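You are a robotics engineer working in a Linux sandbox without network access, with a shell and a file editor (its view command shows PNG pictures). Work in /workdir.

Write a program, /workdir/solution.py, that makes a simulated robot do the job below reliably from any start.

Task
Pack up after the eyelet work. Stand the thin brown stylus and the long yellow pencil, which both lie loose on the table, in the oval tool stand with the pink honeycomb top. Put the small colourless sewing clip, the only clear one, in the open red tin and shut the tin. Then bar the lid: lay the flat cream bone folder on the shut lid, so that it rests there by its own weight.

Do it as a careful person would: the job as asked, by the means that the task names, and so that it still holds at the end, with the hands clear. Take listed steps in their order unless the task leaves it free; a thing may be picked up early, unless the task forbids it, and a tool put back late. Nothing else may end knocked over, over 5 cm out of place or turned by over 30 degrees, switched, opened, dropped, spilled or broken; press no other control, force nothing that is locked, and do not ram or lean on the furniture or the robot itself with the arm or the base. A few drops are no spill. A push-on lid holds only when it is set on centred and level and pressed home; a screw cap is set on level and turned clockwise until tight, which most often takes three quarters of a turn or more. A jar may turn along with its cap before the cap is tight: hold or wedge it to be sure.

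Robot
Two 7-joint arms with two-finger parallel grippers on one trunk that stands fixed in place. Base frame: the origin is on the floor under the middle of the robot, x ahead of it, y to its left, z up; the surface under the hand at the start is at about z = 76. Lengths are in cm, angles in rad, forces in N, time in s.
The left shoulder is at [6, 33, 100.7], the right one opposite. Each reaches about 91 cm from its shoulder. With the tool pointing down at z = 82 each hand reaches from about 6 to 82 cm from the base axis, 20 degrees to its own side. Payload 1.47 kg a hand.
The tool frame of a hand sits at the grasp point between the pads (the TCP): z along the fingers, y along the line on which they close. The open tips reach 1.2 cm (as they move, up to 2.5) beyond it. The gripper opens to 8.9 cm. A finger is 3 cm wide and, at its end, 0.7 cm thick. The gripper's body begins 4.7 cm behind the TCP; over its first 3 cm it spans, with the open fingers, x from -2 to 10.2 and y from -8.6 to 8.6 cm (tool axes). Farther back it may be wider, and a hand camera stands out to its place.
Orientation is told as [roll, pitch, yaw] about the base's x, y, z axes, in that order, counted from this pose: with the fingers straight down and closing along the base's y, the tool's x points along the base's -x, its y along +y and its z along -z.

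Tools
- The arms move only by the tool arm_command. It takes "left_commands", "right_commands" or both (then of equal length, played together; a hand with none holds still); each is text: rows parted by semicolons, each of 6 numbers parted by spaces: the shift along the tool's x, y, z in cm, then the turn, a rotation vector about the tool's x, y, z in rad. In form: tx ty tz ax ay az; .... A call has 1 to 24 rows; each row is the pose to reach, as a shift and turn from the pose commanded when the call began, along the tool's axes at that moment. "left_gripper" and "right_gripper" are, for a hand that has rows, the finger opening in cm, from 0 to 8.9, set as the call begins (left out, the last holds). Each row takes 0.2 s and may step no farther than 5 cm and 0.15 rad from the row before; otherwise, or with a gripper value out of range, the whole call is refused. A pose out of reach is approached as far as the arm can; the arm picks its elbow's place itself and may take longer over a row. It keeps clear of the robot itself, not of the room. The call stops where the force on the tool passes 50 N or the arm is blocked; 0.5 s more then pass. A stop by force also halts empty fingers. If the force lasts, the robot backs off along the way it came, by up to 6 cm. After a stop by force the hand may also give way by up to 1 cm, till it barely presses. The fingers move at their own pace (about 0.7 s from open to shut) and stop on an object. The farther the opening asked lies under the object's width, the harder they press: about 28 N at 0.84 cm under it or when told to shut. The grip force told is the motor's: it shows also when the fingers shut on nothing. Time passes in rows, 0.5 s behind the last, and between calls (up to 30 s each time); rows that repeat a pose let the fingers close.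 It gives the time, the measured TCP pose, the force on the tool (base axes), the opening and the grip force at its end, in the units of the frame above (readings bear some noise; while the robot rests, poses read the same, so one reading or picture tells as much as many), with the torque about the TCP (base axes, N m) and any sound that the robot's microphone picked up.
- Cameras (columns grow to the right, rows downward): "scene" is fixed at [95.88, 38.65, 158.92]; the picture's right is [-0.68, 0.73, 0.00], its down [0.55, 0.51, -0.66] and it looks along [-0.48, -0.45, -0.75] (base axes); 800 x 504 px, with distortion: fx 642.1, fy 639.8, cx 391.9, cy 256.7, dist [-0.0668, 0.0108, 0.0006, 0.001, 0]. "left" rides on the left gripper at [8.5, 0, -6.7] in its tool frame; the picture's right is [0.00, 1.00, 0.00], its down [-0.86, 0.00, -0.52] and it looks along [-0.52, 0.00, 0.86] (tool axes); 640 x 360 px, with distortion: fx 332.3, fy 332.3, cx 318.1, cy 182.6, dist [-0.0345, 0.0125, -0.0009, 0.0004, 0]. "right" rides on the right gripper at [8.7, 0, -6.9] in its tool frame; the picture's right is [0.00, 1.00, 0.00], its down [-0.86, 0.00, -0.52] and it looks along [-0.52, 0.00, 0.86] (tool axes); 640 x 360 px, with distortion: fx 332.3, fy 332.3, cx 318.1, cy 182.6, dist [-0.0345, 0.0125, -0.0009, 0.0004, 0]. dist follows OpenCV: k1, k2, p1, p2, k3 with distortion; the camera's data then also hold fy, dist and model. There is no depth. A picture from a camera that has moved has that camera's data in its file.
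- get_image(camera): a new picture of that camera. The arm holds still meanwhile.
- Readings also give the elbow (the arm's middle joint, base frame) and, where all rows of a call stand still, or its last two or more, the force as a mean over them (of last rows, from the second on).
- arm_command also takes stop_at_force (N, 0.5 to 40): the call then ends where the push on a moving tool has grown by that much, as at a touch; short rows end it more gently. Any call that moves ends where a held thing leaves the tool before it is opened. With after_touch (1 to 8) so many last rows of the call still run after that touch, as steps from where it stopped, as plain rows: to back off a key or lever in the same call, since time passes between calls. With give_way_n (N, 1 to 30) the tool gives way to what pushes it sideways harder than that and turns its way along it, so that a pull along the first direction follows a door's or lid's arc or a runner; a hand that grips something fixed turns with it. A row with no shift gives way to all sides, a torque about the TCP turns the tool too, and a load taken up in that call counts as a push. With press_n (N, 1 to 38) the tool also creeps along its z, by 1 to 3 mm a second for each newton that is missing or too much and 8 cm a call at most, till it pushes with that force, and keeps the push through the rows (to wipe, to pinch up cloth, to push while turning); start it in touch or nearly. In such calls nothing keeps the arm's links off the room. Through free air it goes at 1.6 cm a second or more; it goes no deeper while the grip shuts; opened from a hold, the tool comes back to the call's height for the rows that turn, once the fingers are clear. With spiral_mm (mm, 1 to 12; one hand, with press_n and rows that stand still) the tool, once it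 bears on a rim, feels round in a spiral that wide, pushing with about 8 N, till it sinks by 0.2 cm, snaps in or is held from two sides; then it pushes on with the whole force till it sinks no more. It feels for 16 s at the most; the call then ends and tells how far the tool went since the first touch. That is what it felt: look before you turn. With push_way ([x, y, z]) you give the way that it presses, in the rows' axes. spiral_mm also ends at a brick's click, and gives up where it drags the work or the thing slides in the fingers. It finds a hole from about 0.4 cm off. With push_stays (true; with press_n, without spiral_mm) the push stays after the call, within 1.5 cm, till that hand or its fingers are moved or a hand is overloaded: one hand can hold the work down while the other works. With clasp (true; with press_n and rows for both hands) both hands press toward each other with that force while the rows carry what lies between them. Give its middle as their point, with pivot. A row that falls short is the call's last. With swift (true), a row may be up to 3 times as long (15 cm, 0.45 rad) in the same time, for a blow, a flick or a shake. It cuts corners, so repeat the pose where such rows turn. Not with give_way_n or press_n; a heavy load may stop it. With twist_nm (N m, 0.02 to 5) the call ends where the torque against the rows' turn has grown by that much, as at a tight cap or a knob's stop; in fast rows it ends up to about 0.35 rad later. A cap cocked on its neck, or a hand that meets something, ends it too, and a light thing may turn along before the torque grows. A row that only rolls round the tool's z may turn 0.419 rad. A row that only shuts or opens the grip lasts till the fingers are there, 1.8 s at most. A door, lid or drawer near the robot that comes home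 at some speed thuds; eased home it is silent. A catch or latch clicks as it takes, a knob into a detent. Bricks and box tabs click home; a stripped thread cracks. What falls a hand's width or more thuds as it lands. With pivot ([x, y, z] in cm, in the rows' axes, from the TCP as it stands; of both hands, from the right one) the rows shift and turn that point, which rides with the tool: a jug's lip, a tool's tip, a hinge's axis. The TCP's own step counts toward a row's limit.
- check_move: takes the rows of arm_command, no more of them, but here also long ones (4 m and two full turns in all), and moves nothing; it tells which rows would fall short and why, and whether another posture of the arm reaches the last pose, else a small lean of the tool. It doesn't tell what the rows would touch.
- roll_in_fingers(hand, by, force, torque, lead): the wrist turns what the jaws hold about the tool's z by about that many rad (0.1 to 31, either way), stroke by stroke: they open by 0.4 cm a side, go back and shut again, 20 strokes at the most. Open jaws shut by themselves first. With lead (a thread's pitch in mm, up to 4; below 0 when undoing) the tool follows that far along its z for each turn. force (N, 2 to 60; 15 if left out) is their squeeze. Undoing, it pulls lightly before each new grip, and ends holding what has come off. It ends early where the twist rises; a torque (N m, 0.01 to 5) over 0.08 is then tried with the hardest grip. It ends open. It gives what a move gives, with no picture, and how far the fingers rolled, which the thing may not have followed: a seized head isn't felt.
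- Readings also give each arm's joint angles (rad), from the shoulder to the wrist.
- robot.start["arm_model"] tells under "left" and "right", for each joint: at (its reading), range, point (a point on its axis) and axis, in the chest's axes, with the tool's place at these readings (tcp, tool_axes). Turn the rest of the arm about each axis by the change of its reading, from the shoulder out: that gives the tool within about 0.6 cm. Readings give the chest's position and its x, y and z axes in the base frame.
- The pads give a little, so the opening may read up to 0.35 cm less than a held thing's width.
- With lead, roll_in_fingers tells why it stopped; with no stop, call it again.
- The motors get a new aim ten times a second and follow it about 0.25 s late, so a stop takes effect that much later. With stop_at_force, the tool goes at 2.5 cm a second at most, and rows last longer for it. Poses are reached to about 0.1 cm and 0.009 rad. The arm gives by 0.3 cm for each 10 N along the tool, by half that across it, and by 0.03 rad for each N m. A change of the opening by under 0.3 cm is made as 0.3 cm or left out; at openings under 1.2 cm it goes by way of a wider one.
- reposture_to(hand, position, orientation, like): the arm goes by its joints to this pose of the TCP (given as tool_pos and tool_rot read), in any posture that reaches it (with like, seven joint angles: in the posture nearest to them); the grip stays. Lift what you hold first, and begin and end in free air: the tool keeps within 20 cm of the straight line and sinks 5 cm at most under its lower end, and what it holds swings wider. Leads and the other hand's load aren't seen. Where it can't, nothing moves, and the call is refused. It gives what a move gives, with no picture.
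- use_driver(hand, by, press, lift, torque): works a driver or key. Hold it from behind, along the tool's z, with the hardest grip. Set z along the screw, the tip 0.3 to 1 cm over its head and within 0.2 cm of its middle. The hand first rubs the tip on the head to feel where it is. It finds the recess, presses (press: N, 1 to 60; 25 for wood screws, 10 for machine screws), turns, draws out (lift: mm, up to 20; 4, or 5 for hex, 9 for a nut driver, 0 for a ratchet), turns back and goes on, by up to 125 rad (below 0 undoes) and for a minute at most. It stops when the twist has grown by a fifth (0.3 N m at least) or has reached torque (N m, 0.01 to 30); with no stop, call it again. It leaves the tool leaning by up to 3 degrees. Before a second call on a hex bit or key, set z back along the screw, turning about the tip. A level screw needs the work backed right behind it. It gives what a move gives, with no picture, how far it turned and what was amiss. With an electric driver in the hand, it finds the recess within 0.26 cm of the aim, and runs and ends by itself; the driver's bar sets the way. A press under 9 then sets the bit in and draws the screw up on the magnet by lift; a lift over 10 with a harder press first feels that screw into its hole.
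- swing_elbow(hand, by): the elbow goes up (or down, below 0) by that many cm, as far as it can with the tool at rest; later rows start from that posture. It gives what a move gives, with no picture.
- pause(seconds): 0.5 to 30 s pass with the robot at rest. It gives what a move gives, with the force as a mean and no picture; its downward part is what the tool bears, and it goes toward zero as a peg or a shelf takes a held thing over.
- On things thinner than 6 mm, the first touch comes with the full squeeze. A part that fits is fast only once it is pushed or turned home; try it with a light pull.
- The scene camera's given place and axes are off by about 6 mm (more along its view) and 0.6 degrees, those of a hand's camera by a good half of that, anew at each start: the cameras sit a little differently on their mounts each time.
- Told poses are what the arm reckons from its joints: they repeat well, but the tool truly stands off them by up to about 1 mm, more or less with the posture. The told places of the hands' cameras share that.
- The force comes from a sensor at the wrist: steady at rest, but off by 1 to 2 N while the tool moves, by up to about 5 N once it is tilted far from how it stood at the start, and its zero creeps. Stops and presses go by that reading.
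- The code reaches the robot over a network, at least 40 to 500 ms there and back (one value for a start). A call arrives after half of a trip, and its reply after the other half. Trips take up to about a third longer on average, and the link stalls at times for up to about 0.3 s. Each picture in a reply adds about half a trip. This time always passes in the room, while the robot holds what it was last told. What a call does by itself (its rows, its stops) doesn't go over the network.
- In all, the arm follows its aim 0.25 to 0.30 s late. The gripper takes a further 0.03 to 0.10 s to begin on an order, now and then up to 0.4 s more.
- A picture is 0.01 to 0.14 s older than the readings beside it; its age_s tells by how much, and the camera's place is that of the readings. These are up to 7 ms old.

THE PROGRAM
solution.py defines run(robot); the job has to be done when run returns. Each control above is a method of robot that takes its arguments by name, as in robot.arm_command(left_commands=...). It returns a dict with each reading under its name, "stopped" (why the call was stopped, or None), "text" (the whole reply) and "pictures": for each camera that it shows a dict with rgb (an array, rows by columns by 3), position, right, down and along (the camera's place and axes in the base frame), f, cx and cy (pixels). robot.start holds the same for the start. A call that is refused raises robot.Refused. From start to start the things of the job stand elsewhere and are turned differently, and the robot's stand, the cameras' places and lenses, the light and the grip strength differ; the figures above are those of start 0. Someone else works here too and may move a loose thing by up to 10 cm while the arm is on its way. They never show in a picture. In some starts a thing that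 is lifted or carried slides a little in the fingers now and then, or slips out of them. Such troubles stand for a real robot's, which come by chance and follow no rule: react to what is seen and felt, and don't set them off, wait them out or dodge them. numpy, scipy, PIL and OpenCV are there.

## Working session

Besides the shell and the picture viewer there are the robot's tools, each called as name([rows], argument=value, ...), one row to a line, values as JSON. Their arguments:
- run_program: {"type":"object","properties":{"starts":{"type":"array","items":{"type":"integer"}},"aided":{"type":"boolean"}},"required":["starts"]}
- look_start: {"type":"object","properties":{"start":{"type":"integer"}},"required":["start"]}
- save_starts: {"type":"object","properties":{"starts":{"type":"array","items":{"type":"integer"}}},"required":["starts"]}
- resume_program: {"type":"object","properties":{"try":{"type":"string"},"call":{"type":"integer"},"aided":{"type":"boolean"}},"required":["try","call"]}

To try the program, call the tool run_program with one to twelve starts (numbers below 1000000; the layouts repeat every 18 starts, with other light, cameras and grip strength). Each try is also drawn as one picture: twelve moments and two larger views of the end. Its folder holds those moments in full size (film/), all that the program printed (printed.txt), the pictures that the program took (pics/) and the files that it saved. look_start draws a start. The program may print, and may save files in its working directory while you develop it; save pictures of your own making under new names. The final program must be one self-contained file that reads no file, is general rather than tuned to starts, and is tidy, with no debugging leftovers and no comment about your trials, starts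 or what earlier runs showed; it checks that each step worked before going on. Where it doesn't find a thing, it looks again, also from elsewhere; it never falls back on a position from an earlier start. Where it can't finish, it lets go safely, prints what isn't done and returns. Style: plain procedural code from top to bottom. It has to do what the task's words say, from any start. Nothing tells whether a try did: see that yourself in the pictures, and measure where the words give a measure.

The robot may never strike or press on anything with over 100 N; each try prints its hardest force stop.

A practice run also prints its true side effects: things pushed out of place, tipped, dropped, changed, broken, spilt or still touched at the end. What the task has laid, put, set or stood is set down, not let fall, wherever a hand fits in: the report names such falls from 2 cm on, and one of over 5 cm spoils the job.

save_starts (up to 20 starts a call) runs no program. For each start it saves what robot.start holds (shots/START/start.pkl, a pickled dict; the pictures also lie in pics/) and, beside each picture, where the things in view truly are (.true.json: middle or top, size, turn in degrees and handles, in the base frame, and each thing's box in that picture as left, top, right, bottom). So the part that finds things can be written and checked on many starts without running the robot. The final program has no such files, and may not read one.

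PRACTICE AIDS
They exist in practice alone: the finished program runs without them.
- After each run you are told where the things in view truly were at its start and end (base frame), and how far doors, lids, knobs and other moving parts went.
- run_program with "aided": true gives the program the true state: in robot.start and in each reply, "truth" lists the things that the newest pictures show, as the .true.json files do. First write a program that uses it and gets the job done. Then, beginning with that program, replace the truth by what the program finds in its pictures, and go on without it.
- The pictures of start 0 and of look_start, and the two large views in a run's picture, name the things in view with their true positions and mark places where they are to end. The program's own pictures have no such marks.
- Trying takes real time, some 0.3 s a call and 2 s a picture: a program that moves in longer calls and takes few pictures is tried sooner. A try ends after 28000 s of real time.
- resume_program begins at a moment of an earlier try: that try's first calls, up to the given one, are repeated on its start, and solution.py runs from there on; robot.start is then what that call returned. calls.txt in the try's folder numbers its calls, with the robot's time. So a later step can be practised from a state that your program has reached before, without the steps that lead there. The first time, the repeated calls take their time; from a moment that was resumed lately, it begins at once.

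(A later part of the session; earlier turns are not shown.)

```bash
cd /workdir && cat src/a_head.py src/b_vision.py
```

```text
"""Pack up after the eyelet work: stylus and pencil into the stand, clip into the tin, lid shut, folder on the lid.

Lengths are in cm and angles in rad. A thing's place is (x, y, yaw) on the table. A hand's pose is
(x, y, z, spin, lean x, lean y): spin is the side on which its camera stands, lean is the way in
which the fingers point, with the angle from the vertical as its length.
"""
from itertools import product
from types import SimpleNamespace

import cv2
import numpy as np
from scipy import ndimage, optimize
from scipy.spatial.transform import Rotation

# The table and the things
TABLE = 76.0
AREA, CELL = np.array([[20.0, -55.0], [95.0, 55.0]]), 0.5     # the part of the room that is searched and mapped
CLUTTER_TOP = TABLE + 5.0
STAND_TOP, STAND_FLOOR = TABLE + 3.4, TABLE + 0.4
HOLES = [(0.4 + 1.8 * k, 0.3) for k in (-2, -1, 0, 1)]        # the whole diamond holes, in the stand's axes
TIN_RIM, TIN_TOP, HINGE, LID_OPEN = TABLE + 1.0, TABLE + 1.15, 3.7, np.radians(115)
RODS = {"stylus": {"length": 13.0, "cone": 2.27, "width": 0.56, "grip": 8.5, "play": 0.33},   # play: towards a hole's corner
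        "pencil": {"length": 15.0, "cone": 1.77, "width": 0.72, "grip": 8.8, "play": 0.17}}
BOXES = {"stylus": [(0, 13.0, 0.56, 0.6)],                    # how far along the thing, length, width, height
         "pencil": [(0, 15.0, 0.72, 0.7)],
         "clip": [(0, 2.7, 1.0, 0.7)],
         "folder": [(0, 14.5, 1.85, 0.8)],
         "stand": [(0, 10.3, 5.3, 3.4)],
         "open tin": [(0, 7.4, 6.5, 1.0), (4.6, 1.6, 6.5, 4.5), (6.2, 1.6, 6.5, 7.9)],
         "shut tin": [(0, 7.4, 6.5, 1.15)]}

# The robot
SIDE = {"left": 1, "right": -1}
SHOULDER = {hand: np.array([6.0, 33.0 * side, 100.7]) for hand, side in SIDE.items()}
PARKED = {hand: np.array([35.0, 38.0 * side, 100, 0, 0, 0]) for hand, side in SIDE.items()}
CAMERA, VIEW = np.array([8.6, 0.0, -6.8]), np.array([-0.52, 0.0, 0.854])                    # in the tool's axes
PAST_FINGERS = np.array([-0.35, 0.0, 0.937])                  # a line of sight that clears the fingers
FINGER_END, FINGER_HALF, OPEN = 2.52, 1.5, 8.9
FINGER_EDGES = [((1.5, 0.75, -0.5), (1.5, 0.75, 0.8)), ((1.5, 0.6, 0.94), (1.5, 0.3, 0.94)),  # an open finger's outline,
                ((0.9, 0, 0.98), (-0.9, 0, 0.98)), ((-1.42, 0, 0.6), (-1.42, 0, -1.0))]       # with y from its pad
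UP = np.array([0, 0, 1.0, 0, 0, 0])
SLANT, TILTS, GAP = np.pi / 4, (0, 0.15, 0.3, 0.45, 0.6), 1.3
SEARCH = [np.array(spot) for spot in ((46.0, 20.0), (44.0, -16.0), (70.0, -6.0), (68.0, 22.0))]
TRIES = 10

job = SimpleNamespace()


class Trouble(Exception):
    """A step didn't go as it should; it is begun again from a new look."""



# ---------------------------------------------------------------- geometry

def heading(angle):
    return np.array([np.cos(angle), np.sin(angle)])


def unit(vector):
    return vector / np.linalg.norm(vector)


def wrap(angle):
    return (angle + np.pi) % (2 * np.pi) - np.pi


def on_thing(place, along, across, z):
    """Points given in a thing's own axes, in the base frame."""
    along, across, z = np.broadcast_arrays(along, across, z)
    c, s = heading(place[2])
    return np.stack([place[0] + along * c - across * s, place[1] + along * s + across * c, z], -1)


def distance(a, b):
    return np.hypot(*(a[:2] - b[:2]))


def in_thing(place, xy):
    d = np.asarray(xy)[..., :2] - place[:2]
    return d @ heading(place[2]), d @ heading(place[2] + np.pi / 2)


def outline(along, across, length, width, corner):
    """Signed distance from a rounded rectangle, negative inside."""
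    u, v = np.abs(along) - length / 2 + corner, np.abs(across) - width / 2 + corner
    return np.hypot(np.maximum(u, 0), np.maximum(v, 0)) + np.minimum(np.maximum(u, v), 0) - corner


def grid(half_along, half_across, step):
    n, m = round(half_along / step), round(half_across / step)
    return np.meshgrid(np.arange(-n, n + 1) * step, np.arange(-m, m + 1) * step, indexing="ij")


def ramp(value, low, high):
    return np.clip((value - low) / (high - low), 0, 1)


def improve(score, start, steps):
    """Climbs from start to the nearest top of score."""
    start = np.array(start, float)
    simplex = np.vstack([start, start + np.diag(steps)])
    best = optimize.minimize(lambda q: -score(q), start, method="Nelder-Mead",
                             options={"initial_simplex": simplex, "xatol": 2e-3, "fatol": 1e-4, "maxfev": 400})
    return best.x, -best.fun


# ---------------------------------------------------------------- pictures

def project(pic, points):
    """Pixels of points in the base frame; what lies far outside the view lands far outside the picture."""
    d = np.asarray(points, float) - pic["position"]
    depth = np.maximum(d @ pic["along"], 0.1)
    x, y = np.clip(d @ pic["right"] / depth, -2, 2), np.clip(d @ pic["down"] / depth, -2, 2)
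    k1, k2, p1, p2, k3 = pic["dist"]
    r = x * x + y * y
    gain = 1 + r * (k1 + r * (k2 + r * k3))
    return np.stack([pic["cx"] + pic["f"] * (x * gain + 2 * p1 * x * y + p2 * (r + 2 * x * x)),
                     pic["cy"] + pic["fy"] * (y * gain + p1 * (r + 2 * y * y) + 2 * p2 * x * y)], -1)


def at_height(pic, pixel, z):
    """The point at height z that a pixel shows."""
    matrix = np.array([[pic["f"], 0, pic["cx"]], [0, pic["fy"], pic["cy"]], [0, 0, 1]])
    x, y = cv2.undistortPoints(np.array([[pixel]], float), matrix, np.array(pic["dist"], float)).ravel()
    ray = x * pic["right"] + y * pic["down"] + pic["along"]
    return pic["position"] + ray * (z - pic["position"][2]) / ray[2]


def sample(image, pixels):
    return ndimage.map_coordinates(image, [pixels[..., 1], pixels[..., 0]], output=np.float32, order=1)


def log_colours(rgb):
    return np.log(cv2.GaussianBlur(rgb.astype(np.float32), (0, 0), 0.6) + 4)


def prepare(raw, table_colour, offset, tcp, axes, opening):
    """A hand's picture with its camera put right, its colours told against the table's, and its fingers masked."""
    pic = dict(raw, position=raw["position"] + axes @ offset)
    r, g, b = np.moveaxis(log_colours(raw["rgb"]) - table_colour, -1, 0)
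    pic.update(light=g, blue=b, red=r - g, yellow=g - b)
    seen = np.ones(g.shape, np.uint8)
    end = np.interp(opening, [3, 5, OPEN], [FINGER_END, 2.3, 1.25]) + 0.2
    for side in (-1, 1):
        corners = [(x, side * (opening / 2 + y), z) for x in (-1.7, 1.7)
                   for y, z in ((-0.1, end), (1.0, end), (-0.1, end - 5.5), (3.0, end - 5.5))]
        cv2.fillConvexPoly(seen, cv2.convexHull(project(pic, tcp + np.array(corners) @ axes.T).astype(np.int32)), 0)
    pic["seen"] = seen.astype(np.float32)
    return pic


def without_tin(pic, tin):
    """The picture with the open tin and its lid left out."""
    seen = pic["seen"].copy()
    for along, height in (([-4, -4, 4, 4], [0, 1, 0, 1]), ([3.2, 4.1, 6.1, 7.2], [1, 1, 8, 7.8])):
        corners = on_thing(tin, along, [[-3.55], [3.55]], TABLE + np.array(height)).reshape(-1, 3)
        cv2.fillConvexPoly(seen, cv2.convexHull(project(pic, corners).astype(np.int32)), 0)
    return dict(pic, seen=seen, tin=tin)


def camera_offset(shots):
    """How far a hand's camera sits off its told place, from the outline of the open fingers.

    The fingers are dark and stay put, so the brightest of several pictures shows them best.
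    """
    raw, tcp, axes, opening = shots[-1]
    bright = np.max([log_colours(shot[0]["rgb"]).mean(2) for shot in shots], 0)
    t = np.linspace(0, 1, 10)[:, None]
    lines = [(np.array(a) + t * np.subtract(b, a) + [0, opening / 2, 0]) * [1, side, 1] for side in (-1, 1) for a, b in FINGER_EDGES]
    points = tcp + np.array(lines) @ axes.T
    way = np.diff(project(raw, points[:, [0, -1]]), axis=1)
    out = way[..., ::-1] * [1, -1] / np.linalg.norm(way, axis=-1, keepdims=True) * np.repeat([1, -1], len(FINGER_EDGES))[:, None, None]

    def contrast(offset, reach):
        pixels = project(raw, points - axes @ offset)
        return np.tanh((sample(bright, pixels + reach * out) - sample(bright, pixels - reach * out)) / 0.7).mean()

    offset = max(np.stack(np.meshgrid(*[np.arange(-0.9, 1, 0.3)] * 3), -1).reshape(-1, 3), key=lambda o: contrast(o, 6))
    for reach in (6, 3, 1):
        offset, _ = improve(lambda o: contrast(o, reach), offset, [0.03 * reach] * 3)
    return offset


def top_view(pic, z, step, around=None, radius=None):
    """The picture laid out on the level plane at height z: rows run along x, columns along y."""
    low, high = AREA if around is None else (around[:2] - radius, around[:2] + radius)
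    x, y = np.meshgrid(np.arange(low[0], high[0], step), np.arange(low[1], high[1], step), indexing="ij")
    pixels = project(pic, np.stack([x, y, np.full_like(x, z)], -1))
    view = {key: sample(pic[key], pixels) for key in ("light", "red", "yellow", "seen")}
    view.update(low=low, step=step, seen=view["seen"] > 0.99)
    return view


def in_view(view, values, points):
    return sample(values, (points[..., 1::-1] - view["low"][::-1]) / view["step"])


def disc(view, width):
    size = int(width / view["step"]) // 2 * 2 + 1
    return cv2.getStructuringElement(cv2.MORPH_ELLIPSE, (size, size))


def narrow(view, values, width):
    """By how much the values stand out as something narrower than width."""
    values = cv2.GaussianBlur(values, (0, 0), 0.6)
    return values - cv2.morphologyEx(np.where(view["seen"], values, np.float32(9)), cv2.MORPH_OPEN, disc(view, width))


def bare_table(pic):
    """The cells of the map that the picture shows as bare table."""
    view = top_view(pic, TABLE, CELL / 2)
    light, red, yellow = (cv2.GaussianBlur(view[key], (0, 0), 0.8) for key in ("light", "red", "yellow"))
    even = ndimage.maximum_filter(light, 5) - ndimage.minimum_filter(light, 5) < 0.16
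    plain = even & view["seen"] & (np.abs(light) < 0.45) & (np.abs(red) < 0.12) & (np.abs(yellow) < 0.16)
    return ndimage.binary_opening(ndimage.binary_closing(plain), iterations=3)[::2, ::2]


# ---------------------------------------------------------------- what the things look like
# Each look is a list of (clue, zone, weight): the mean of a clue (0 to 1) over a zone in the thing's axes.

def rod_zones(clue, name):
    body, width = RODS[name]["length"] - RODS[name]["cone"], RODS[name]["width"]
    return [(clue, lambda a, b: outline(a, b, body, width, 0.1) < -0.05, 1),
            (clue, lambda a, b: np.abs(outline(a, b, body, width, 0.1) - 0.55) < 0.25, -1)]


def pencil_look(v):
    return rod_zones(ramp(narrow(v, v["yellow"], 1.8), 0.1, 0.5) * ramp(v["yellow"], 0.35, 0.6), "pencil")


def stylus_look(v):
    brown = ramp(narrow(v, v["red"] + v["yellow"], 1.5), 0.06, 0.24) * ramp(v["light"], 0.15, -0.1)
    return rod_zones(brown * ramp(v["red"], 0.6, 0.45) * ramp(v["yellow"], 0.4, 0.25) * ramp(v["yellow"], -0.08, 0.02), "stylus")


def clip_edge(along, across):
    return outline(along, across, 2.7, 1.0, 0.1)


def clip_look(v):
    """On its side the clip shows as an open V, so gaps in it are filled."""
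    pale = ramp(narrow(v, v["light"], 2.2), 0.1, 0.35)
    clear = pale * ramp(np.abs(v["red"] + 0.09), 0.2, 0.11) * ramp(np.abs(v["yellow"] + 0.03), 0.16, 0.09)
    clear = cv2.morphologyEx(clear, cv2.MORPH_CLOSE, disc(v, 0.8))
    uneven = cv2.morphologyEx(cv2.GaussianBlur(v["light"], (0, 0), 0.1 / v["step"]), cv2.MORPH_GRADIENT, disc(v, 0.6))
    return [(clear, lambda a, b: clip_edge(a, b) < 0, 0.6),
            (clear, lambda a, b: clip_edge(a, b) < -0.25, 0.4),
            (pale, lambda a, b: np.abs(clip_edge(a, b) - 0.55) < 0.3, -1.5),
            (ramp(uneven, 0.06, 0.16), lambda a, b: np.abs(clip_edge(a, b) - 1.2) < 0.4, -0.7)]


def folder_edge(along, across):
    """Signed distance from the folder's outline; its pointed end lies towards +along."""
    half = 0.9 * np.sqrt(np.clip(1 - (np.maximum(along - 4.6, 0) / 2.75) ** 2, 0, 1))
    return np.maximum(outline(along, across, 14.5, 1.8, 0.6), np.abs(across) - half)


def folder_look(v):
    bright = ramp(v["light"], 0.25, 0.55)
    cream = bright * ramp(v["yellow"], -0.08, -0.02) * ramp(v["yellow"], 0.3, 0.22) * ramp(v["red"], 0.1, 0.02)
    return [(cream, lambda a, b: folder_edge(a, b) < -0.05, 1),
            (bright, lambda a, b: np.abs(folder_edge(a, b) - 0.35) < 0.25, -1)]


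def tin_edge(along, across):
    """Signed distance from the tin's rim; its hinge lies towards +along."""
    return outline(along, across, 7.25, 6.35, 0.8)


def open_tin_look(v):
    pale = ramp(v["light"], -0.15, 0.45) * ramp(v["red"], 0.25, 0.05)
    red = ramp(v["red"], 0.4, 0.7)
    return [(pale, lambda a, b: tin_edge(a, b) < -0.3, 0.7),
            (pale, lambda a, b: np.abs(tin_edge(a, b) - 0.6) < 0.35, -0.7),
            (red, lambda a, b: (np.abs(a - 4.4) < 0.5) & (np.abs(b) < 2.3), 0.6),
            (red, lambda a, b: tin_edge(a, b) < -0.3, -1),
            (red, lambda a, b: (np.abs(tin_edge(a, b) - 1.0) < 0.4) & (a < 2), -0.6)]


def shut_tin_look(v):
    red = ramp(v["red"], 0.25, 0.45)
    return [(red, lambda a, b: np.abs(tin_edge(a, b) + 0.15) < 0.22, 1),
            (red, lambda a, b: np.abs(tin_edge(a, b) + 0.9) < 0.3, -0.7),
            (red, lambda a, b: np.abs(tin_edge(a, b) - 0.6) < 0.3, -0.7)]


def stand_edge(along, across):
    return outline(along, across, 10.3, 5.3, 2.65)


def stand_look(v):
    rosy = ramp(v["red"], 0.08, 0.2)
    pink = rosy * ramp(v["light"], -0.1, 0.2)
    return [(pink, lambda a, b: np.abs(stand_edge(a, b) + 0.33) < 0.25, 1),
            (ramp(v["light"], 0.2, -0.3) * rosy, lambda a, b: stand_edge(a, b) < -0.8, 0.5),
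            (pink, lambda a, b: stand_edge(a, b) < -0.8, -0.5),
            (rosy, lambda a, b: np.abs(stand_edge(a, b) - 0.6) < 0.3, -0.7)]


# name: look, height of what is seen, half size, angles to try, least score in a close look, distance for that
LOOKS = {"stylus": (stylus_look, TABLE + 0.3, 6.5, np.arange(0, 180, 3), 0.55, 22),
         "pencil": (pencil_look, TABLE + 0.35, 7.7, np.arange(0, 180, 3), 0.55, 23),
         "clip": (clip_look, TABLE + 0.55, 3.0, np.arange(0, 180, 12), 0.58, 20),
         "folder": (folder_look, TABLE + 0.5, 8.0, np.arange(0, 360, 5), 0.55, 27),
         "open tin": (open_tin_look, TABLE + 0.6, 6.2, np.arange(0, 360, 8), 0.8, 24),
         "shut tin": (shut_tin_look, TIN_TOP, 5.8, np.arange(0, 180, 6), 0.4, 24),
         "stand": (stand_look, STAND_TOP, 6.3, np.arange(0, 180, 6), 0.7, 24)}


def match(pic, name, around, radius, z=None):
    """The place within radius of around at which the picture looks most like the thing, and the score of that."""
    look, height, half, angles = LOOKS[name][:4]
    z = height if z is None else z
    view = top_view(pic, z, 0.15 if BOXES[name][0][2] < 1.5 else 0.25, around, radius + half)
    parts = [(np.float32(clue * view["seen"]), zone, weight) for clue, zone, weight in look(view)]
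    x, y = grid(half, half, view["step"])
    rim = len(x) // 2
    best, place = -9, None
    for yaw in np.radians(angles):
        a, b = in_thing(np.array([0, 0, yaw]), np.stack([x, y], -1))
        total = sum(cv2.filter2D(clue, -1, np.float32(zone(a, b) * weight / zone(a, b).sum())) for clue, zone, weight in parts)
        _, top, _, (column, row) = cv2.minMaxLoc(total[rim:-rim, rim:-rim])
        if top > best:
            best, place = top, np.append(view["low"] + (np.array([row, column]) + rim) * view["step"], yaw)

    view = top_view(pic, z, 0.06, place, half + 2.5)
    a, b = grid(half, half, 0.09)
    parts = [(cv2.GaussianBlur(np.float32(clue * view["seen"]), (0, 0), 1), a[zone(a, b)], b[zone(a, b)], weight)
             for clue, zone, weight in look(view)]
    return improve(lambda q: sum(weight * in_view(view, clue, on_thing(q, a, b, 0)).mean() for clue, a, b, weight in parts),
                   place, [0.15, 0.15, 0.04])


def rod_point(pic, name, body):
    """From the place of a rod's body: the rod's middle with the yaw towards its point, or None if the ends look alike."""
    length, cone = RODS[name]["length"], RODS[name]["cone"]
    along, across = np.meshgrid((length - cone) / 2 + np.linspace(0.45, cone - 0.1, 14), [-0.7, 0.7, -0.1, 0, 0.1])
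    marks = []
    for side in (1, -1):
        pixels = project(pic, on_thing(body, side * along, across, LOOKS[name][1]))
        beside, middle = np.split(sample(pic["light"], pixels), [2])
        stands_out = np.maximum(middle.max(0) - beside.max(0), beside.min(0) - middle.min(0))
        marks.append(np.mean(np.clip(stands_out, 0, 0.4) * sample(pic["seen"], pixels).min(0)))
    yaw = body[2] + np.pi * (marks[1] > marks[0])
    return np.append(body[:2] + heading(yaw) * cone / 2, wrap(yaw)) if abs(marks[0] - marks[1]) > 0.08 else None


def lattice(along, across):
    """Brightness of the stand's top: a solid rim round a lattice of overlapping rings."""
    u, v = (along - HOLES[0][0] + 0.9) % 1.8 - 0.9, (across - HOLES[0][1] + 0.9) % 1.8 - 0.9
    rib = np.min([np.abs(np.hypot(u - i, v - j) - 1.275) for i, j in ((1.8, 0), (-1.8, 0), (0, 1.8), (0, -1.8))], 0)
    return np.maximum(ramp(rib, 0.15, 0.01), ramp(stand_edge(along, across), -0.72, -0.58))


def fit_lattice(pic, place):
    """The stand's exact place near the given one, by how much the picture shows its top too high, and the fit's score."""
    a, b = grid(5.2, 2.7, 0.07)
    keep = (stand_edge(a, b) < -0.3) & (sample(pic["seen"], project(pic, on_thing(place, a, b, STAND_TOP))) > 0.99)
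    if keep.sum() < 2500:
        return place, 0.0, 0.0
    a, b = a[keep], b[keep]
    model = lattice(a, b) - lattice(a, b).mean()
    model /= np.linalg.norm(model)
    image = np.exp(pic["light"])
    sight = (np.append(place[:2], STAND_TOP) - pic["position"]) / (STAND_TOP - pic["position"][2])

    def score(q):
        values = sample(image, project(pic, on_thing(q, a, b, STAND_TOP) + sight * q[3]))
        return values @ model / (np.linalg.norm(values - values.mean()) + 1e-6)

    shifts = np.stack(grid(0.9, 0.9, 0.15), -1).reshape(-1, 2)
    best, fit = improve(score, max((np.r_[place[:2] + d, place[2], 0] for d in shifts), key=score), [0.08, 0.08, 0.02, 0.15])
    return best[:3], best[3], fit


def fit_rim(pic, place):
    """The open tin's exact place, from the thin bright line of its rim."""
    view = top_view(pic, TIN_RIM, 0.04, place, 6.5)
    line = cv2.GaussianBlur(np.float32(ramp(narrow(view, view["light"], 0.45), 0.03, 0.4) * view["seen"]), (0, 0), 1.5)
    a, b = grid(4, 3.5, 0.04)
    keep = (np.abs(tin_edge(a, b)) < 0.03) & (a < 3.2)

    def score(q):
        return in_view(view, line, on_thing(q, a[keep], b[keep], 0)).mean()

    shifts = np.stack(grid(0.6, 0.6, 0.1), -1).reshape(-1, 2)
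    return improve(score, max((place + [dx, dy, turn] for dx, dy in shifts for turn in (-0.06, 0, 0.06)), key=score), [0.05, 0.05, 0.02])


def recognise(pic, name, around, radius, z=None):
    """The thing's exact place, or None if the picture doesn't show it within radius of around."""
    place, score = match(pic, name, around, radius, z)
    shaded = "tin" in pic and distance(place, pic["tin"]) < 10       # the lid's shadow lowers the score
    if score + 0.15 * shaded < LOOKS[name][4]:
        return None
    if name in RODS:
        return rod_point(pic, name, place)
    if name == "stand":
        place, _, fit = max((fit_lattice(pic, place + [0, 0, turn]) for turn in (0, np.pi)), key=lambda f: f[2])
        return place if fit > 0.55 else None
    if name == "open tin":
        exact, fit = fit_rim(pic, place)
        return exact if fit > 0.25 else place
    return place


def held_rod_end(pic, name, tip, way):
    """The pixel at which the body of a held rod ends, sought along the line on which the rod is thought to lie."""
    points = tip + (np.arange(-2.6, 1.8, 0.02)[:, None] - RODS[name]["cone"]) * way
    profile = np.mean([sample(pic["blue"], project(pic, points + across * pic["right"])) for across in (-0.08, 0, 0.08)], 0)
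    steps = ndimage.correlate1d(profile, np.r_[np.full(15, -1 / 15), 0, np.full(15, 1 / 15)], mode="nearest")
    first = np.argmax(steps > max(0.12, 0.35 * steps.max()))
    end = first + np.argmax(steps[first:first + 20])
    return project(pic, points[end]) if steps[end] > 0.12 else None


def standing_rod(pics, name, stand):
    """The foot and the top of the line out of the stand on which two of the pictures show the rod, and the score of that."""
    a, b = grid(4.5, 2.0, 0.4)
    feet = on_thing(stand, a, b, STAND_TOP)[stand_edge(a, b) < -0.6]
    x, y = grid(0.55, 0.55, 0.025)
    ways = np.stack([x, y, np.ones_like(x)], -1).reshape(-1, 3)
    ways = (ways * RODS[name]["length"] / np.linalg.norm(ways, axis=1, keepdims=True)) - ways * (STAND_TOP - STAND_FLOOR)
    clues = [cv2.GaussianBlur(np.float32(LOOKS[name][0](dict(pic, step=0.085, seen=pic["seen"] > 0))[0][0]), (0, 0), 1) for pic in pics]

    def scores(foot):
        points = foot + np.linspace(0.35, 0.92, 8)[:, None, None] * ways
        return np.sort([sample(clue, project(pic, points)).mean(0) for pic, clue in zip(pics, clues)], 0)[-2]

    table = np.array([scores(foot) for foot in feet])
    foot, way = np.unravel_index(table.argmax(), table.shape)
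    return np.array([feet[foot], feet[foot] + ways[way]]), table.max()


def tin_floor(pic, tin):
    """The tin and its surroundings laid out in its own axes: these axes, the colours, and the distance from the eyelets."""
    a, b = grid(6.4, 6.0, 0.08)
    pixels = project(pic, on_thing(tin, a, b, TABLE + 0.4))
    view = {key: sample(pic[key], pixels) for key in ("light", "red", "yellow")}
    view.update(step=0.08, seen=(tin_edge(a, b) < -0.2) & (a < 3.2))
    copper = ramp(narrow(view, view["red"] + view["yellow"], 1.3), 0.08, 0.3) * view["seen"]
    eyelet = np.hypot(*grid(0.48, 0.48, 0.08)) < 0.45
    blobs = cv2.GaussianBlur(cv2.filter2D(copper, -1, eyelet / eyelet.sum()), (0, 0), 1)
    middles = (blobs == ndimage.maximum_filter(blobs, 9)) & (blobs > 0.22)
    return a, b, view, ndimage.distance_transform_edt(~middles, 0.08) - 0.4


def clip_shapes():
    """For each yaw to try, the signed distance from the outline of a clip that lies so."""
    points = np.stack(grid(2.0, 2.0, 0.08), -1)
    return [(yaw, clip_edge(*in_thing(np.array([0, 0, yaw]), points))) for yaw in np.arange(0, np.pi, np.pi / 24)]


def free_spot(pic, tin):
    """The place in the tin's own axes at which the clip has the most room; the lid minds it least far from the hinge."""
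    a, b, _, from_eyelets = tin_floor(pic, tin)
    room = np.minimum(from_eyelets, -0.1 - tin_edge(a, b))
    best = []
    for yaw, shape in clip_shapes():
        least = cv2.GaussianBlur(cv2.erode(room, np.uint8(shape < 0)), (0, 0), 1) - 0.06 * a
        best.append((least.max(), a.flat[least.argmax()], b.flat[least.argmax()], yaw))
    return np.array(max(best)[1:])


def clip_at_tin(pic, tin):
    """Where in the tin's own axes the clip lies, in it or on its rim, and whether it is clear of the rim and the eyelets;
    or None. The clip is darker and bluer than the tin's floor, and paler than the table."""
    a, b, view, from_eyelets = tin_floor(pic, tin)
    inside, outside = view["seen"], (tin_edge(a, b) > 0.3) & (a < 3.3)
    light, yellow = view["light"], cv2.GaussianBlur(view["yellow"], (0, 0), 1.5)
    marks = (inside * (narrow(view, -light, 1.7) + 3 * np.maximum(np.median(yellow[inside]) - yellow, 0))
             + outside * np.maximum(light - np.median(light[outside]) - 0.15, 0))
    marks = marks - np.maximum(ndimage.grey_opening(marks, (45, 1)), ndimage.grey_opening(marks, (1, 45)))
    marks = ramp(marks, 0.05, 0.18) * (from_eyelets > 0.15)
    best = []
    for yaw, shape in clip_shapes():
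        body, round_it = shape < 0, np.abs(shape - 0.3) < 0.2
        score = cv2.filter2D(marks, -1, body / body.sum() - round_it / round_it.sum()) * (tin_edge(a, b) < 1.5)
        best.append((score.max(), a.flat[score.argmax()], b.flat[score.argmax()], yaw))
    score, *spot = max(best)
    if score < 0.3 or tin_edge(*spot[:2]) > 0.45:
        return None
    covered = clip_edge(*in_thing(np.array(spot), np.stack([a, b], -1))) < 0
    return np.array(spot), from_eyelets[covered].min() > -0.15 and tin_edge(a, b)[covered].max() < 0.1
```

```bash
cd /workdir && cat src/c_motion.py
```

```text
# ---------------------------------------------------------------- poses and room

def bearing(hand, point):
    return np.arctan2(point[1] - SHOULDER[hand][1], point[0] - SHOULDER[hand][0])


def nearer_hand(point):
    return "left" if point[1] > 0 else "right"


def hand_axes(pose):
    c, s = heading(pose[3])
    return Rotation.from_rotvec([pose[5], -pose[4], 0]).as_matrix() @ np.array([[c, s, 0], [s, -c, 0], [0, 0, -1]])


def pose_of(hand):
    """The hand's measured pose; the joints tell how far the wrist is wound."""
    tcp, joints = job.now[hand + "_tool_pos"], job.now[hand + "_joint angles"]
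    axes = Rotation.from_euler("xyz", job.now[hand + "_tool_rot"]).as_matrix() * [-1, 1, -1]
    lean = axes[:2, 2] / np.sinc(np.arccos(min(-axes[2, 2], 1)) / np.pi)
    x = Rotation.from_rotvec([-lean[1], lean[0], 0]).apply(axes[:, 0])
    wound = bearing(hand, tcp) + SIDE[hand] * (joints[4] + joints[6])
    return np.r_[tcp, wound + wrap(np.arctan2(x[1], x[0]) - wound), lean]


def in_base(pose, points):
    return pose[:3] + np.asarray(points) @ hand_axes(pose).T


def in_tool(pose, points):
    return (points - pose[:3]) @ hand_axes(pose)


def pose_with(point, carried, turn):
    """The pose with this spin and lean that brings a point carried by the tool to a point of the room."""
    return np.r_[point - in_base(np.r_[0, 0, 0, turn], carried), turn]


def pinch_pose(hand, place, grip, floor):
    """The pose in which the fingers stand on the floor astride a thing; grip is (how far along it, turn, tilt)."""
    along, turn, tilt = grip
    spot = on_thing(place, along, 0, floor)
    spin = bearing(hand, spot) + wrap(place[2] + turn - bearing(hand, spot))
    spot[:2] -= heading(spin) * np.sign(tilt) * ramp(tilt, SLANT, 0)     # a tilted pad bears a little ahead of its corner
    return pose_with(spot, [-FINGER_HALF * np.sign(tilt), 0, FINGER_END], np.r_[spin, tilt * heading(spin)])


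def strain(hand, pose):
    """By how many cm a pose lies outside what the arm does with ease; places at which it has failed count as well."""
    fingers = hand_axes(pose)[:, 2]
    wrist = pose[:3] - 24.7 * fingers - SHOULDER[hand]
    reach = np.hypot(wrist @ fingers, np.linalg.norm(np.cross(wrist, fingers)) - 7.6)
    to_other = distance(pose, PARKED["left" if hand == "right" else "right"])
    beyond = [reach - 62, 22 - reach, 18 - wrist[0], 24 - to_other, 20 * (abs(pose[3] - bearing(hand, pose)) - 2.6)]
    return np.maximum(beyond, 0).sum() + sum(np.exp(-distance(pose, spot) / 4) for spot in job.failed[hand])


def hand_points(opening):
    """Points over the fingers, the gripper's body with its camera, and the wrist, in the tool's axes."""
    half = opening / 2
    slices = [(FINGER_END, -1.5, 1.5, half + 0.7), (0.8, -1.5, 1.5, half + 1.4), (-1.0, -1.5, 1.5, half + 2.2),
              (-3.0, -1.5, 1.5, half + 3.2), (-4.0, -2, 10.2, half + 4.2), (-8, -4.5, 11, 7), (-14, -6, 7, 6), (-22, -7, 7, 7)]
    return np.array([(x, y, z) for z, back, front, side in slices
                     for x in np.linspace(back, front, int((front - back) / 1.4) + 2)
                     for y in np.linspace(-side, side, int(side / 0.7) + 2)])


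def cells(points):
    index = np.clip(np.round((points[..., :2] - AREA[0]) / CELL).astype(int), 0, np.array(job.bare.shape) - 1)
    return index[..., 0], index[..., 1]


def note_bare(bare):
    """Adds to the map of bare table; the rest is clutter, but for what lies before the table's front edge.

    job.room tells how far a cell lies inside the largest stretch of bare table; it is negative outside.
    """
    job.bare |= bare
    before_edge = ~np.maximum.accumulate(job.bare, 0) & job.bare.any(0)
    job.from_clutter = ndimage.distance_transform_edt(job.bare | before_edge, CELL)
    labels, _ = ndimage.label(job.bare)
    main = labels == np.bincount(labels[job.bare], minlength=1).argmax()
    job.room = ndimage.distance_transform_edt(main, CELL) - ndimage.distance_transform_edt(~main, CELL)


def top_at(points, margin, clutter=True, but=()):
    """The height of whatever may be within margin of these points."""
    top = np.where(clutter & (job.from_clutter[cells(points)] < margin), CLUTTER_TOP, TABLE)
    for name, place in job.places.items():
        a, b = in_thing(place, points)
        for along, length, width, height in BOXES[name] * (name not in but):
            top = np.maximum(top, TABLE + height * (outline(a - along, b, length, width, 0) < margin))
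    for foot, end in job.standing.values():
        for point in np.linspace(foot, end, 6):
            top = np.maximum(top, (point[2] + 1.5) * (np.linalg.norm(points[..., :2] - point[:2], axis=-1) < margin + 0.6))
    return top


def lack(pose, points, margin, **what):
    """By how much the hand would have to rise for these points of it to clear everything."""
    points = in_base(pose, points)
    return (top_at(points, margin, **what) - points[:, 2]).max()


def raised(pose, points, margin):
    """The pose, raised if need be so that these points of the hand are well clear of everything."""
    return pose + UP * max(lack(pose, points, margin) + 1.5, 0)


# ---------------------------------------------------------------- moving

def command(hand, rows, opening=None, guard=None):
    """Plays the rows. True if they ended at a touch that was guarded for."""
    order = {hand + "_commands": "; ".join(" ".join(f"{value:.4f}" for value in row) for row in rows),
             hand + "_gripper": opening, "stop_at_force": guard}
    try:
        reply = job.robot.arm_command(**{key: value for key, value in order.items() if value is not None})
    except job.robot.Refused as refusal:
        raise Trouble(f"a move was refused: {refusal}")
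    job.now.update(reply)
    stopped = reply["stopped"] or ""
    if job.load and ("left the tool" in stopped or reply[hand + "_width"] < 0.3):
        name, job.load = job.load.name, None
        job.places[name], job.set_down[name] = np.append(pose_of(hand)[:2], 0), False
        raise Trouble(f"the fingers have lost the {name}")
    if stopped and guard is None:
        raise Trouble(stopped)
    return bool(stopped)


def set_opening(hand, opening):
    command(hand, [np.zeros(6)], opening)


def move(hand, *goals, opening=None, guard=None, step=3.0):
    """Takes the hand straight through the goals. True if a guarded move ended at a touch."""
    path = [pose_of(hand)]
    for goal in goals:
        change = goal - path[-1]
        count = int(max(np.linalg.norm(change[:3]) / step, (abs(change[3]) + np.linalg.norm(change[4:])) / 0.12)) + 1
        path += list(np.linspace(path[-1], goal, count + 1)[1:])
    for first in range(1, len(path), 22):
        here, poses = pose_of(hand), path[first:first + 22]
        turns = Rotation.from_matrix([hand_axes(here).T @ hand_axes(pose) for pose in poses]).as_rotvec()
        if command(hand, np.hstack([in_tool(here, np.array(poses)[:, :3]), turns]), opening, guard):
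            return True
        short = np.abs(pose_of(hand) - poses[-1])
        free = not job.load and pose_of(hand)[2] > CLUTTER_TOP + 8
        if short[:3].max() > (6 if free else 1.2) or short[3:].max() > 0.12:
            job.failed[hand].append(pose_of(hand))
            job.wound.add(hand)
            raise Trouble(f"the {hand} arm fell short")
    return False


def unwind(hand):
    """Raises an arm that has fallen short, and takes it back to the posture in which it began."""
    job.wound.remove(hand)
    pose = pose_of(hand)
    rises = np.linspace(0, max(TABLE + 28 - pose[2], 0), 10)
    command(hand, np.outer(rises, np.r_[hand_axes(pose)[2], 0, 0, 0]))
    try:
        job.now.update(job.robot.reposture_to(hand=hand, position=(PARKED[hand] + UP * 6)[:3].tolist(), orientation=[0, 0, 0],
                                              like=list(job.robot.start[hand + "_joint angles"])))
    except job.robot.Refused as refusal:
        print(f"The {hand} arm keeps its posture: {refusal}")


def route(hand, start, goal, points):
    """The height and the poses on the way to the goal. A load is kept low and, as far as may be, over bare table."""
    if not job.load:
        return max(pose[2] + lack(pose, points, 8) for pose in np.linspace(start, goal, 28)) + 2.5, []
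    points = np.vstack([points, job.load.points])
    aside = np.r_[heading(np.arctan2(goal[0] - start[0], start[1] - goal[1])), 0, 0, 0, 0]
    routes, bounce = [], 2 if job.load.name == "clip" else 1
    for detour, shares in [*product((0, -5, 5, -9, 9), [[0.5]]), *product((-7, 7, -10, 10), [[0.2, 0.8]])]:
        vias = [start + share * (goal - start) + detour * aside for share in shares]
        poses = np.vstack([np.linspace(a, b, 30 // (len(vias) + 1)) for a, b in zip([start, *vias], [*vias, goal])])
        height = max(pose[2] + lack(pose, points, 1.5) for pose in poses) + 1.5
        off_bare = np.mean([ramp(job.room[cells(in_base(pose, job.load.points))], 3, -2) for pose in poses])
        effort = 0.15 * abs(detour) + 3 * len(vias) + 4 * max(strain(hand, via) for via in vias)
        routes.append((bounce * height + 9 * off_bare + effort, height, vias))
    return min(routes, key=lambda option: option[0])[1:]


def travel(hand, goal, opening=None):
    """Takes the hand to the goal over or round what is in the way. The other hand makes room first."""
    if job.busy not in (None, hand):
        park(job.busy)
    job.busy = hand
    if hand in job.wound and not job.load:
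        unwind(hand)
    start = pose_of(hand)
    height, vias = route(hand, start, goal, hand_points(max(job.now[hand + "_width"], opening or 0)))
    start_high, *onward = (pose + UP * max(height - pose[2], 0) for pose in (start, *vias, goal))
    if height > start[2]:
        move(hand, start_high, step=1.5 if job.load else 3.0)
    move(hand, *onward, opening=opening, step=2.5 if job.load else 3.5)
    if height > goal[2] and move(hand, goal, guard=6):
        raise Trouble("the hand met something on its way down")


def park(hand):
    travel(hand, PARKED[hand], OPEN)
    job.busy = None


def lower(hand, pose, beyond, guard):
    """Lowers the hand to the pose and beyond, until it touches; how far above the pose that is."""
    if pose_of(hand)[2] < pose[2] + 1.5 or not move(hand, pose + UP, guard=guard + 2):
        move(hand, pose - UP * beyond, guard=guard, step=0.25)
    return pose_of(hand)[2] - pose[2]


def pinch(hand, name, pose, draw=(0, 0)):
    """Sets the fingers down astride a thing, shuts them on it, lifts it a little and draws it that far aside."""
    place, (_, length, width, _) = job.places[name], BOXES[name][0]
    travel(hand, pose + UP * 4, width + GAP)
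    job.missed.append(pose)
    if lower(hand, pose, 0.7, 2) > 0.3:
        raise Trouble(f"a finger met something beside the {name}")
    here = pose_of(hand)
    points = on_thing(place, np.linspace(-length / 2, length / 2, 12), 0, TABLE + here[2] - pose[2])
    job.load = SimpleNamespace(name=name, place=job.places.pop(name) + np.r_[draw, 0], pose=here + np.r_[draw, 0, 0, 0, 0],
                               points=in_tool(here, points) * [1, 0, 1])
    waits = 1 if np.any(draw) else 3      # papers under a thing are stirred for as long as it is gripped on them
    move(hand, *[here] * waits, here + UP * 0.6, job.load.pose + UP * 1.5, opening=0, step=0.7)
    if abs(job.now[hand + "_width"] - width) > 0.45:
        raise Trouble(f"the fingers didn't get the {name} squarely")
    job.missed.pop()


def let_go(hand, place=None, gap=GAP):
    load, job.load = job.load, None
    job.set_down[load.name] = True
    if place is not None:
        job.places[load.name] = place
    set_opening(hand, job.now[hand + "_width"] + gap)


def put_back():
    """Sets down what the hand still holds: where it was taken from or, failing that, right below."""
    hand, load = job.busy, job.load
    for pose in (load.pose, np.r_[pose_of(hand)[:2], load.pose[2], pose_of(hand)[3:]]) if load else ():
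        try:
            if pose is load.pose:
                travel(hand, pose + UP * 3)
            lower(hand, pose, 0.5, 3)
            let_go(hand, load.place + np.append(pose[:2] - load.pose[:2], 0))
        except Trouble as trouble:
            print(f"While putting the {load.name} back: {trouble}")
        if not job.load:
            return


def plan(name, alongs, floor, targets, target_floor, hindrance=lambda pose: 0):
    """The hand, grip and target with which a thing is moved with the least strain and crowding, away from missed grips."""
    points = hand_points(BOXES[name][0][2] + GAP)

    def cost(hand, pose):
        crowding = sum(max(lack(pose, points, margin, clutter=False, but=[name]) - 0.05, 0) for margin in (0.2, 1.2))
        return (3 * strain(hand, pose) + strain(hand, pose + UP * 15) + 3 * crowding
                + 0.03 * distance(pose, SHOULDER[hand]) + 0.3 * abs(pose[3] - bearing(hand, pose)))

    takes, options = [], []
    for hand, along, turn, tilt in product(SIDE, alongs, (0, np.pi), TILTS):
        grip = (along, turn, tilt)
        pose = pinch_pose(hand, job.places[name], grip, floor)
        missed = sum(np.exp(-distance(pose, spot) / 2) for spot in job.missed)
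        takes.append((cost(hand, pose) + hindrance(pose) + 5 * missed + 0.8 * abs(along) + 3 * tilt, hand, grip, pose[3]))
    for (taking, hand, grip, spin), target in product(sorted(takes)[:40], targets):
        pose = pinch_pose(hand, target, grip, target_floor)
        options.append((taking + cost(hand, pose) + 0.4 * abs(pose[3] - spin), hand, grip, target))
    return min(options, key=lambda option: option[0])[1:]


# ---------------------------------------------------------------- looking

def take_in(hand, raw):
    """Makes a picture ready for use, and learns from it about the camera and the table."""
    pose, opening = pose_of(hand), job.now[hand + "_width"]
    shot = (raw, pose[:3], hand_axes(pose), opening)
    if opening > OPEN - 0.1 and len(job.shots[hand]) < 8:
        job.shots[hand].append(shot)
        job.offset[hand] = camera_offset(job.shots[hand])
    pic = prepare(raw, job.table_colour[hand], job.offset[hand], *shot[1:])
    if not job.load and pic["along"][2] < -0.8:
        note_bare(bare_table(pic))
    return pic


def picture(hand):
    return take_in(hand, job.robot.get_image(camera=hand)["pictures"][hand])


def look(hand, target, nearest, turn=0.0):
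    """A picture of a spot of the table, from as near as there is room."""
    way = bearing(hand, target)
    tilt = np.interp(distance(target, SHOULDER[hand]), [28, 55, 80], [0, 0.45, 0.8])
    for far in np.arange(nearest, 46, 2.0):
        pose = pose_with(np.append(target[:2], TABLE), CAMERA + far * VIEW, np.r_[way + turn, tilt * heading(way)])
        if lack(pose, hand_points(OPEN), 2.5) < -1:
            break
    travel(hand, pose, OPEN)
    return picture(hand)


def side_views(hand, target, ways, far):
    """For each way, the easiest pose that looks along it and down at the target; the easiest of them come first."""
    leans = np.arange(-0.9, 1, 0.15)
    poses = [pose_with(target, CAMERA + far * VIEW, turn)
             for turn in product(bearing(hand, target) + np.arange(-2.4, 2.5, 0.4), leans, leans) if np.hypot(*turn[1:]) < 1.1]
    sights = np.array([hand_axes(pose)[:2] @ VIEW for pose in poses])
    efforts = np.array([3 * strain(hand, pose) + 3 * np.hypot(*pose[4:]) + 0.5 * abs(pose[3] - pose_of(hand)[3]) for pose in poses])
    costs = np.array([efforts + 40 * np.linalg.norm(sights - 0.66 * heading(way), axis=1) for way in ways])
    return [poses[row.argmin()] for row in sorted(costs, key=min)]


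def close_look(hand, name, guess, turn):
    """A picture of the spot at which a thing is thought to be; a clip that the open lid may hide is sought from behind it."""
    if name != "clip":
        return look(hand, guess, LOOKS[name][5], turn)
    tin = job.places["open tin"]
    a, b = in_thing(tin, guess)
    if outline(a - 6, b, 8, 11, 0) > 0:
        return without_tin(look(hand, guess, LOOKS[name][5], turn), tin)
    hand = nearer_hand(guess[:2] + 15 * heading(tin[2]))
    pose = side_views(hand, np.append(guess[:2], TABLE), [tin[2] + np.pi + turn / 2], 22)[0]
    travel(hand, raised(pose, hand_points(OPEN), 2.5), OPEN)
    return without_tin(picture(hand), tin)


def sighting(pic, name, around):
    """Where a picture from afar shows something much like the thing, with the score; or None."""
    place, score = match(pic, name, around, 22)
    front_edge = AREA[0, 0] + CELL * np.argmax(job.bare.sum(1) > 20)
    inside = np.all((AREA[0] < place[:2]) & (place[:2] < AREA[1] - 5)) and place[0] > front_edge - 4 * (name in RODS)
    return (score, place) if inside and score > 0.6 * LOOKS[name][4] else None


def guesses(name):
    """Places at which the thing may be: where it was last, then whatever new looks turn up, near there and all round."""
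    last = [job.places[name]] if name in job.places else []
    yield from last
    for turn in (0, 0.9):
        for spot in last + sorted(SEARCH, key=lambda spot: distance(spot, last[0]) if last else 0):
            seen = sighting(look(nearer_hand(spot), spot, 36, turn), name, spot)
            if seen:
                yield seen[1]


def crosses_stand(name, place):
    """Whether a rod that lay at this place would run into the stand: so looks one that stands in it."""
    line = on_thing(place, np.linspace(-0.5, 0.5, 15) * RODS[name]["length"], 0, TABLE)
    return stand_edge(*in_thing(job.places["stand"], line)).min() < -0.3


def find(name, hand=None):
    """The thing's place from a close look, and that picture."""
    for count, guess in enumerate(guesses(name)):
        for _ in range(3):
            easy = hand and distance(guess, SHOULDER[hand]) < 78
            pic = close_look(hand if easy else nearer_hand(guess), name, guess, (0, -0.8, 0.8)[count % 3])
            place = recognise(pic, name, guess, 11)
            if place is None or (name in RODS and crosses_stand(name, place)):
                break
            note_place(name, place)
            if distance(place, guess) < 2.5:
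                return place, pic
            guess = place
    raise Trouble(f"the {name} wasn't found")


def note_place(name, place):
    """Remembers a thing's place; what stands in the stand goes with it, and the ground under a thing is no clutter."""
    if name == "stand" and job.standing:
        job.standing = {rod: on_thing(place, *in_thing(job.places[name], ends), ends[:, 2]) for rod, ends in job.standing.items()}
    job.places[name] = place
    a, b = in_thing(place, np.moveaxis(np.indices(job.bare.shape), 0, -1) * CELL + AREA[0])
    for along, length, width, height in BOXES[name] * (name != "folder"):
        note_bare(outline(a - along, b, length, width, 0) < 1.2 + 0.3 * height)


def survey():
    """A first, rough look over the table."""
    pics = [(look(nearer_hand(spot), spot, 38), spot) for spot in SEARCH[:3]]
    for name in ("stand", "open tin", "stylus", "pencil", "clip", "folder"):
        seen = [found for found in (sighting(pic, name, spot) for pic, spot in pics) if found]
        if seen:
            note_place(name, max(seen, key=lambda found: found[0])[1])
```

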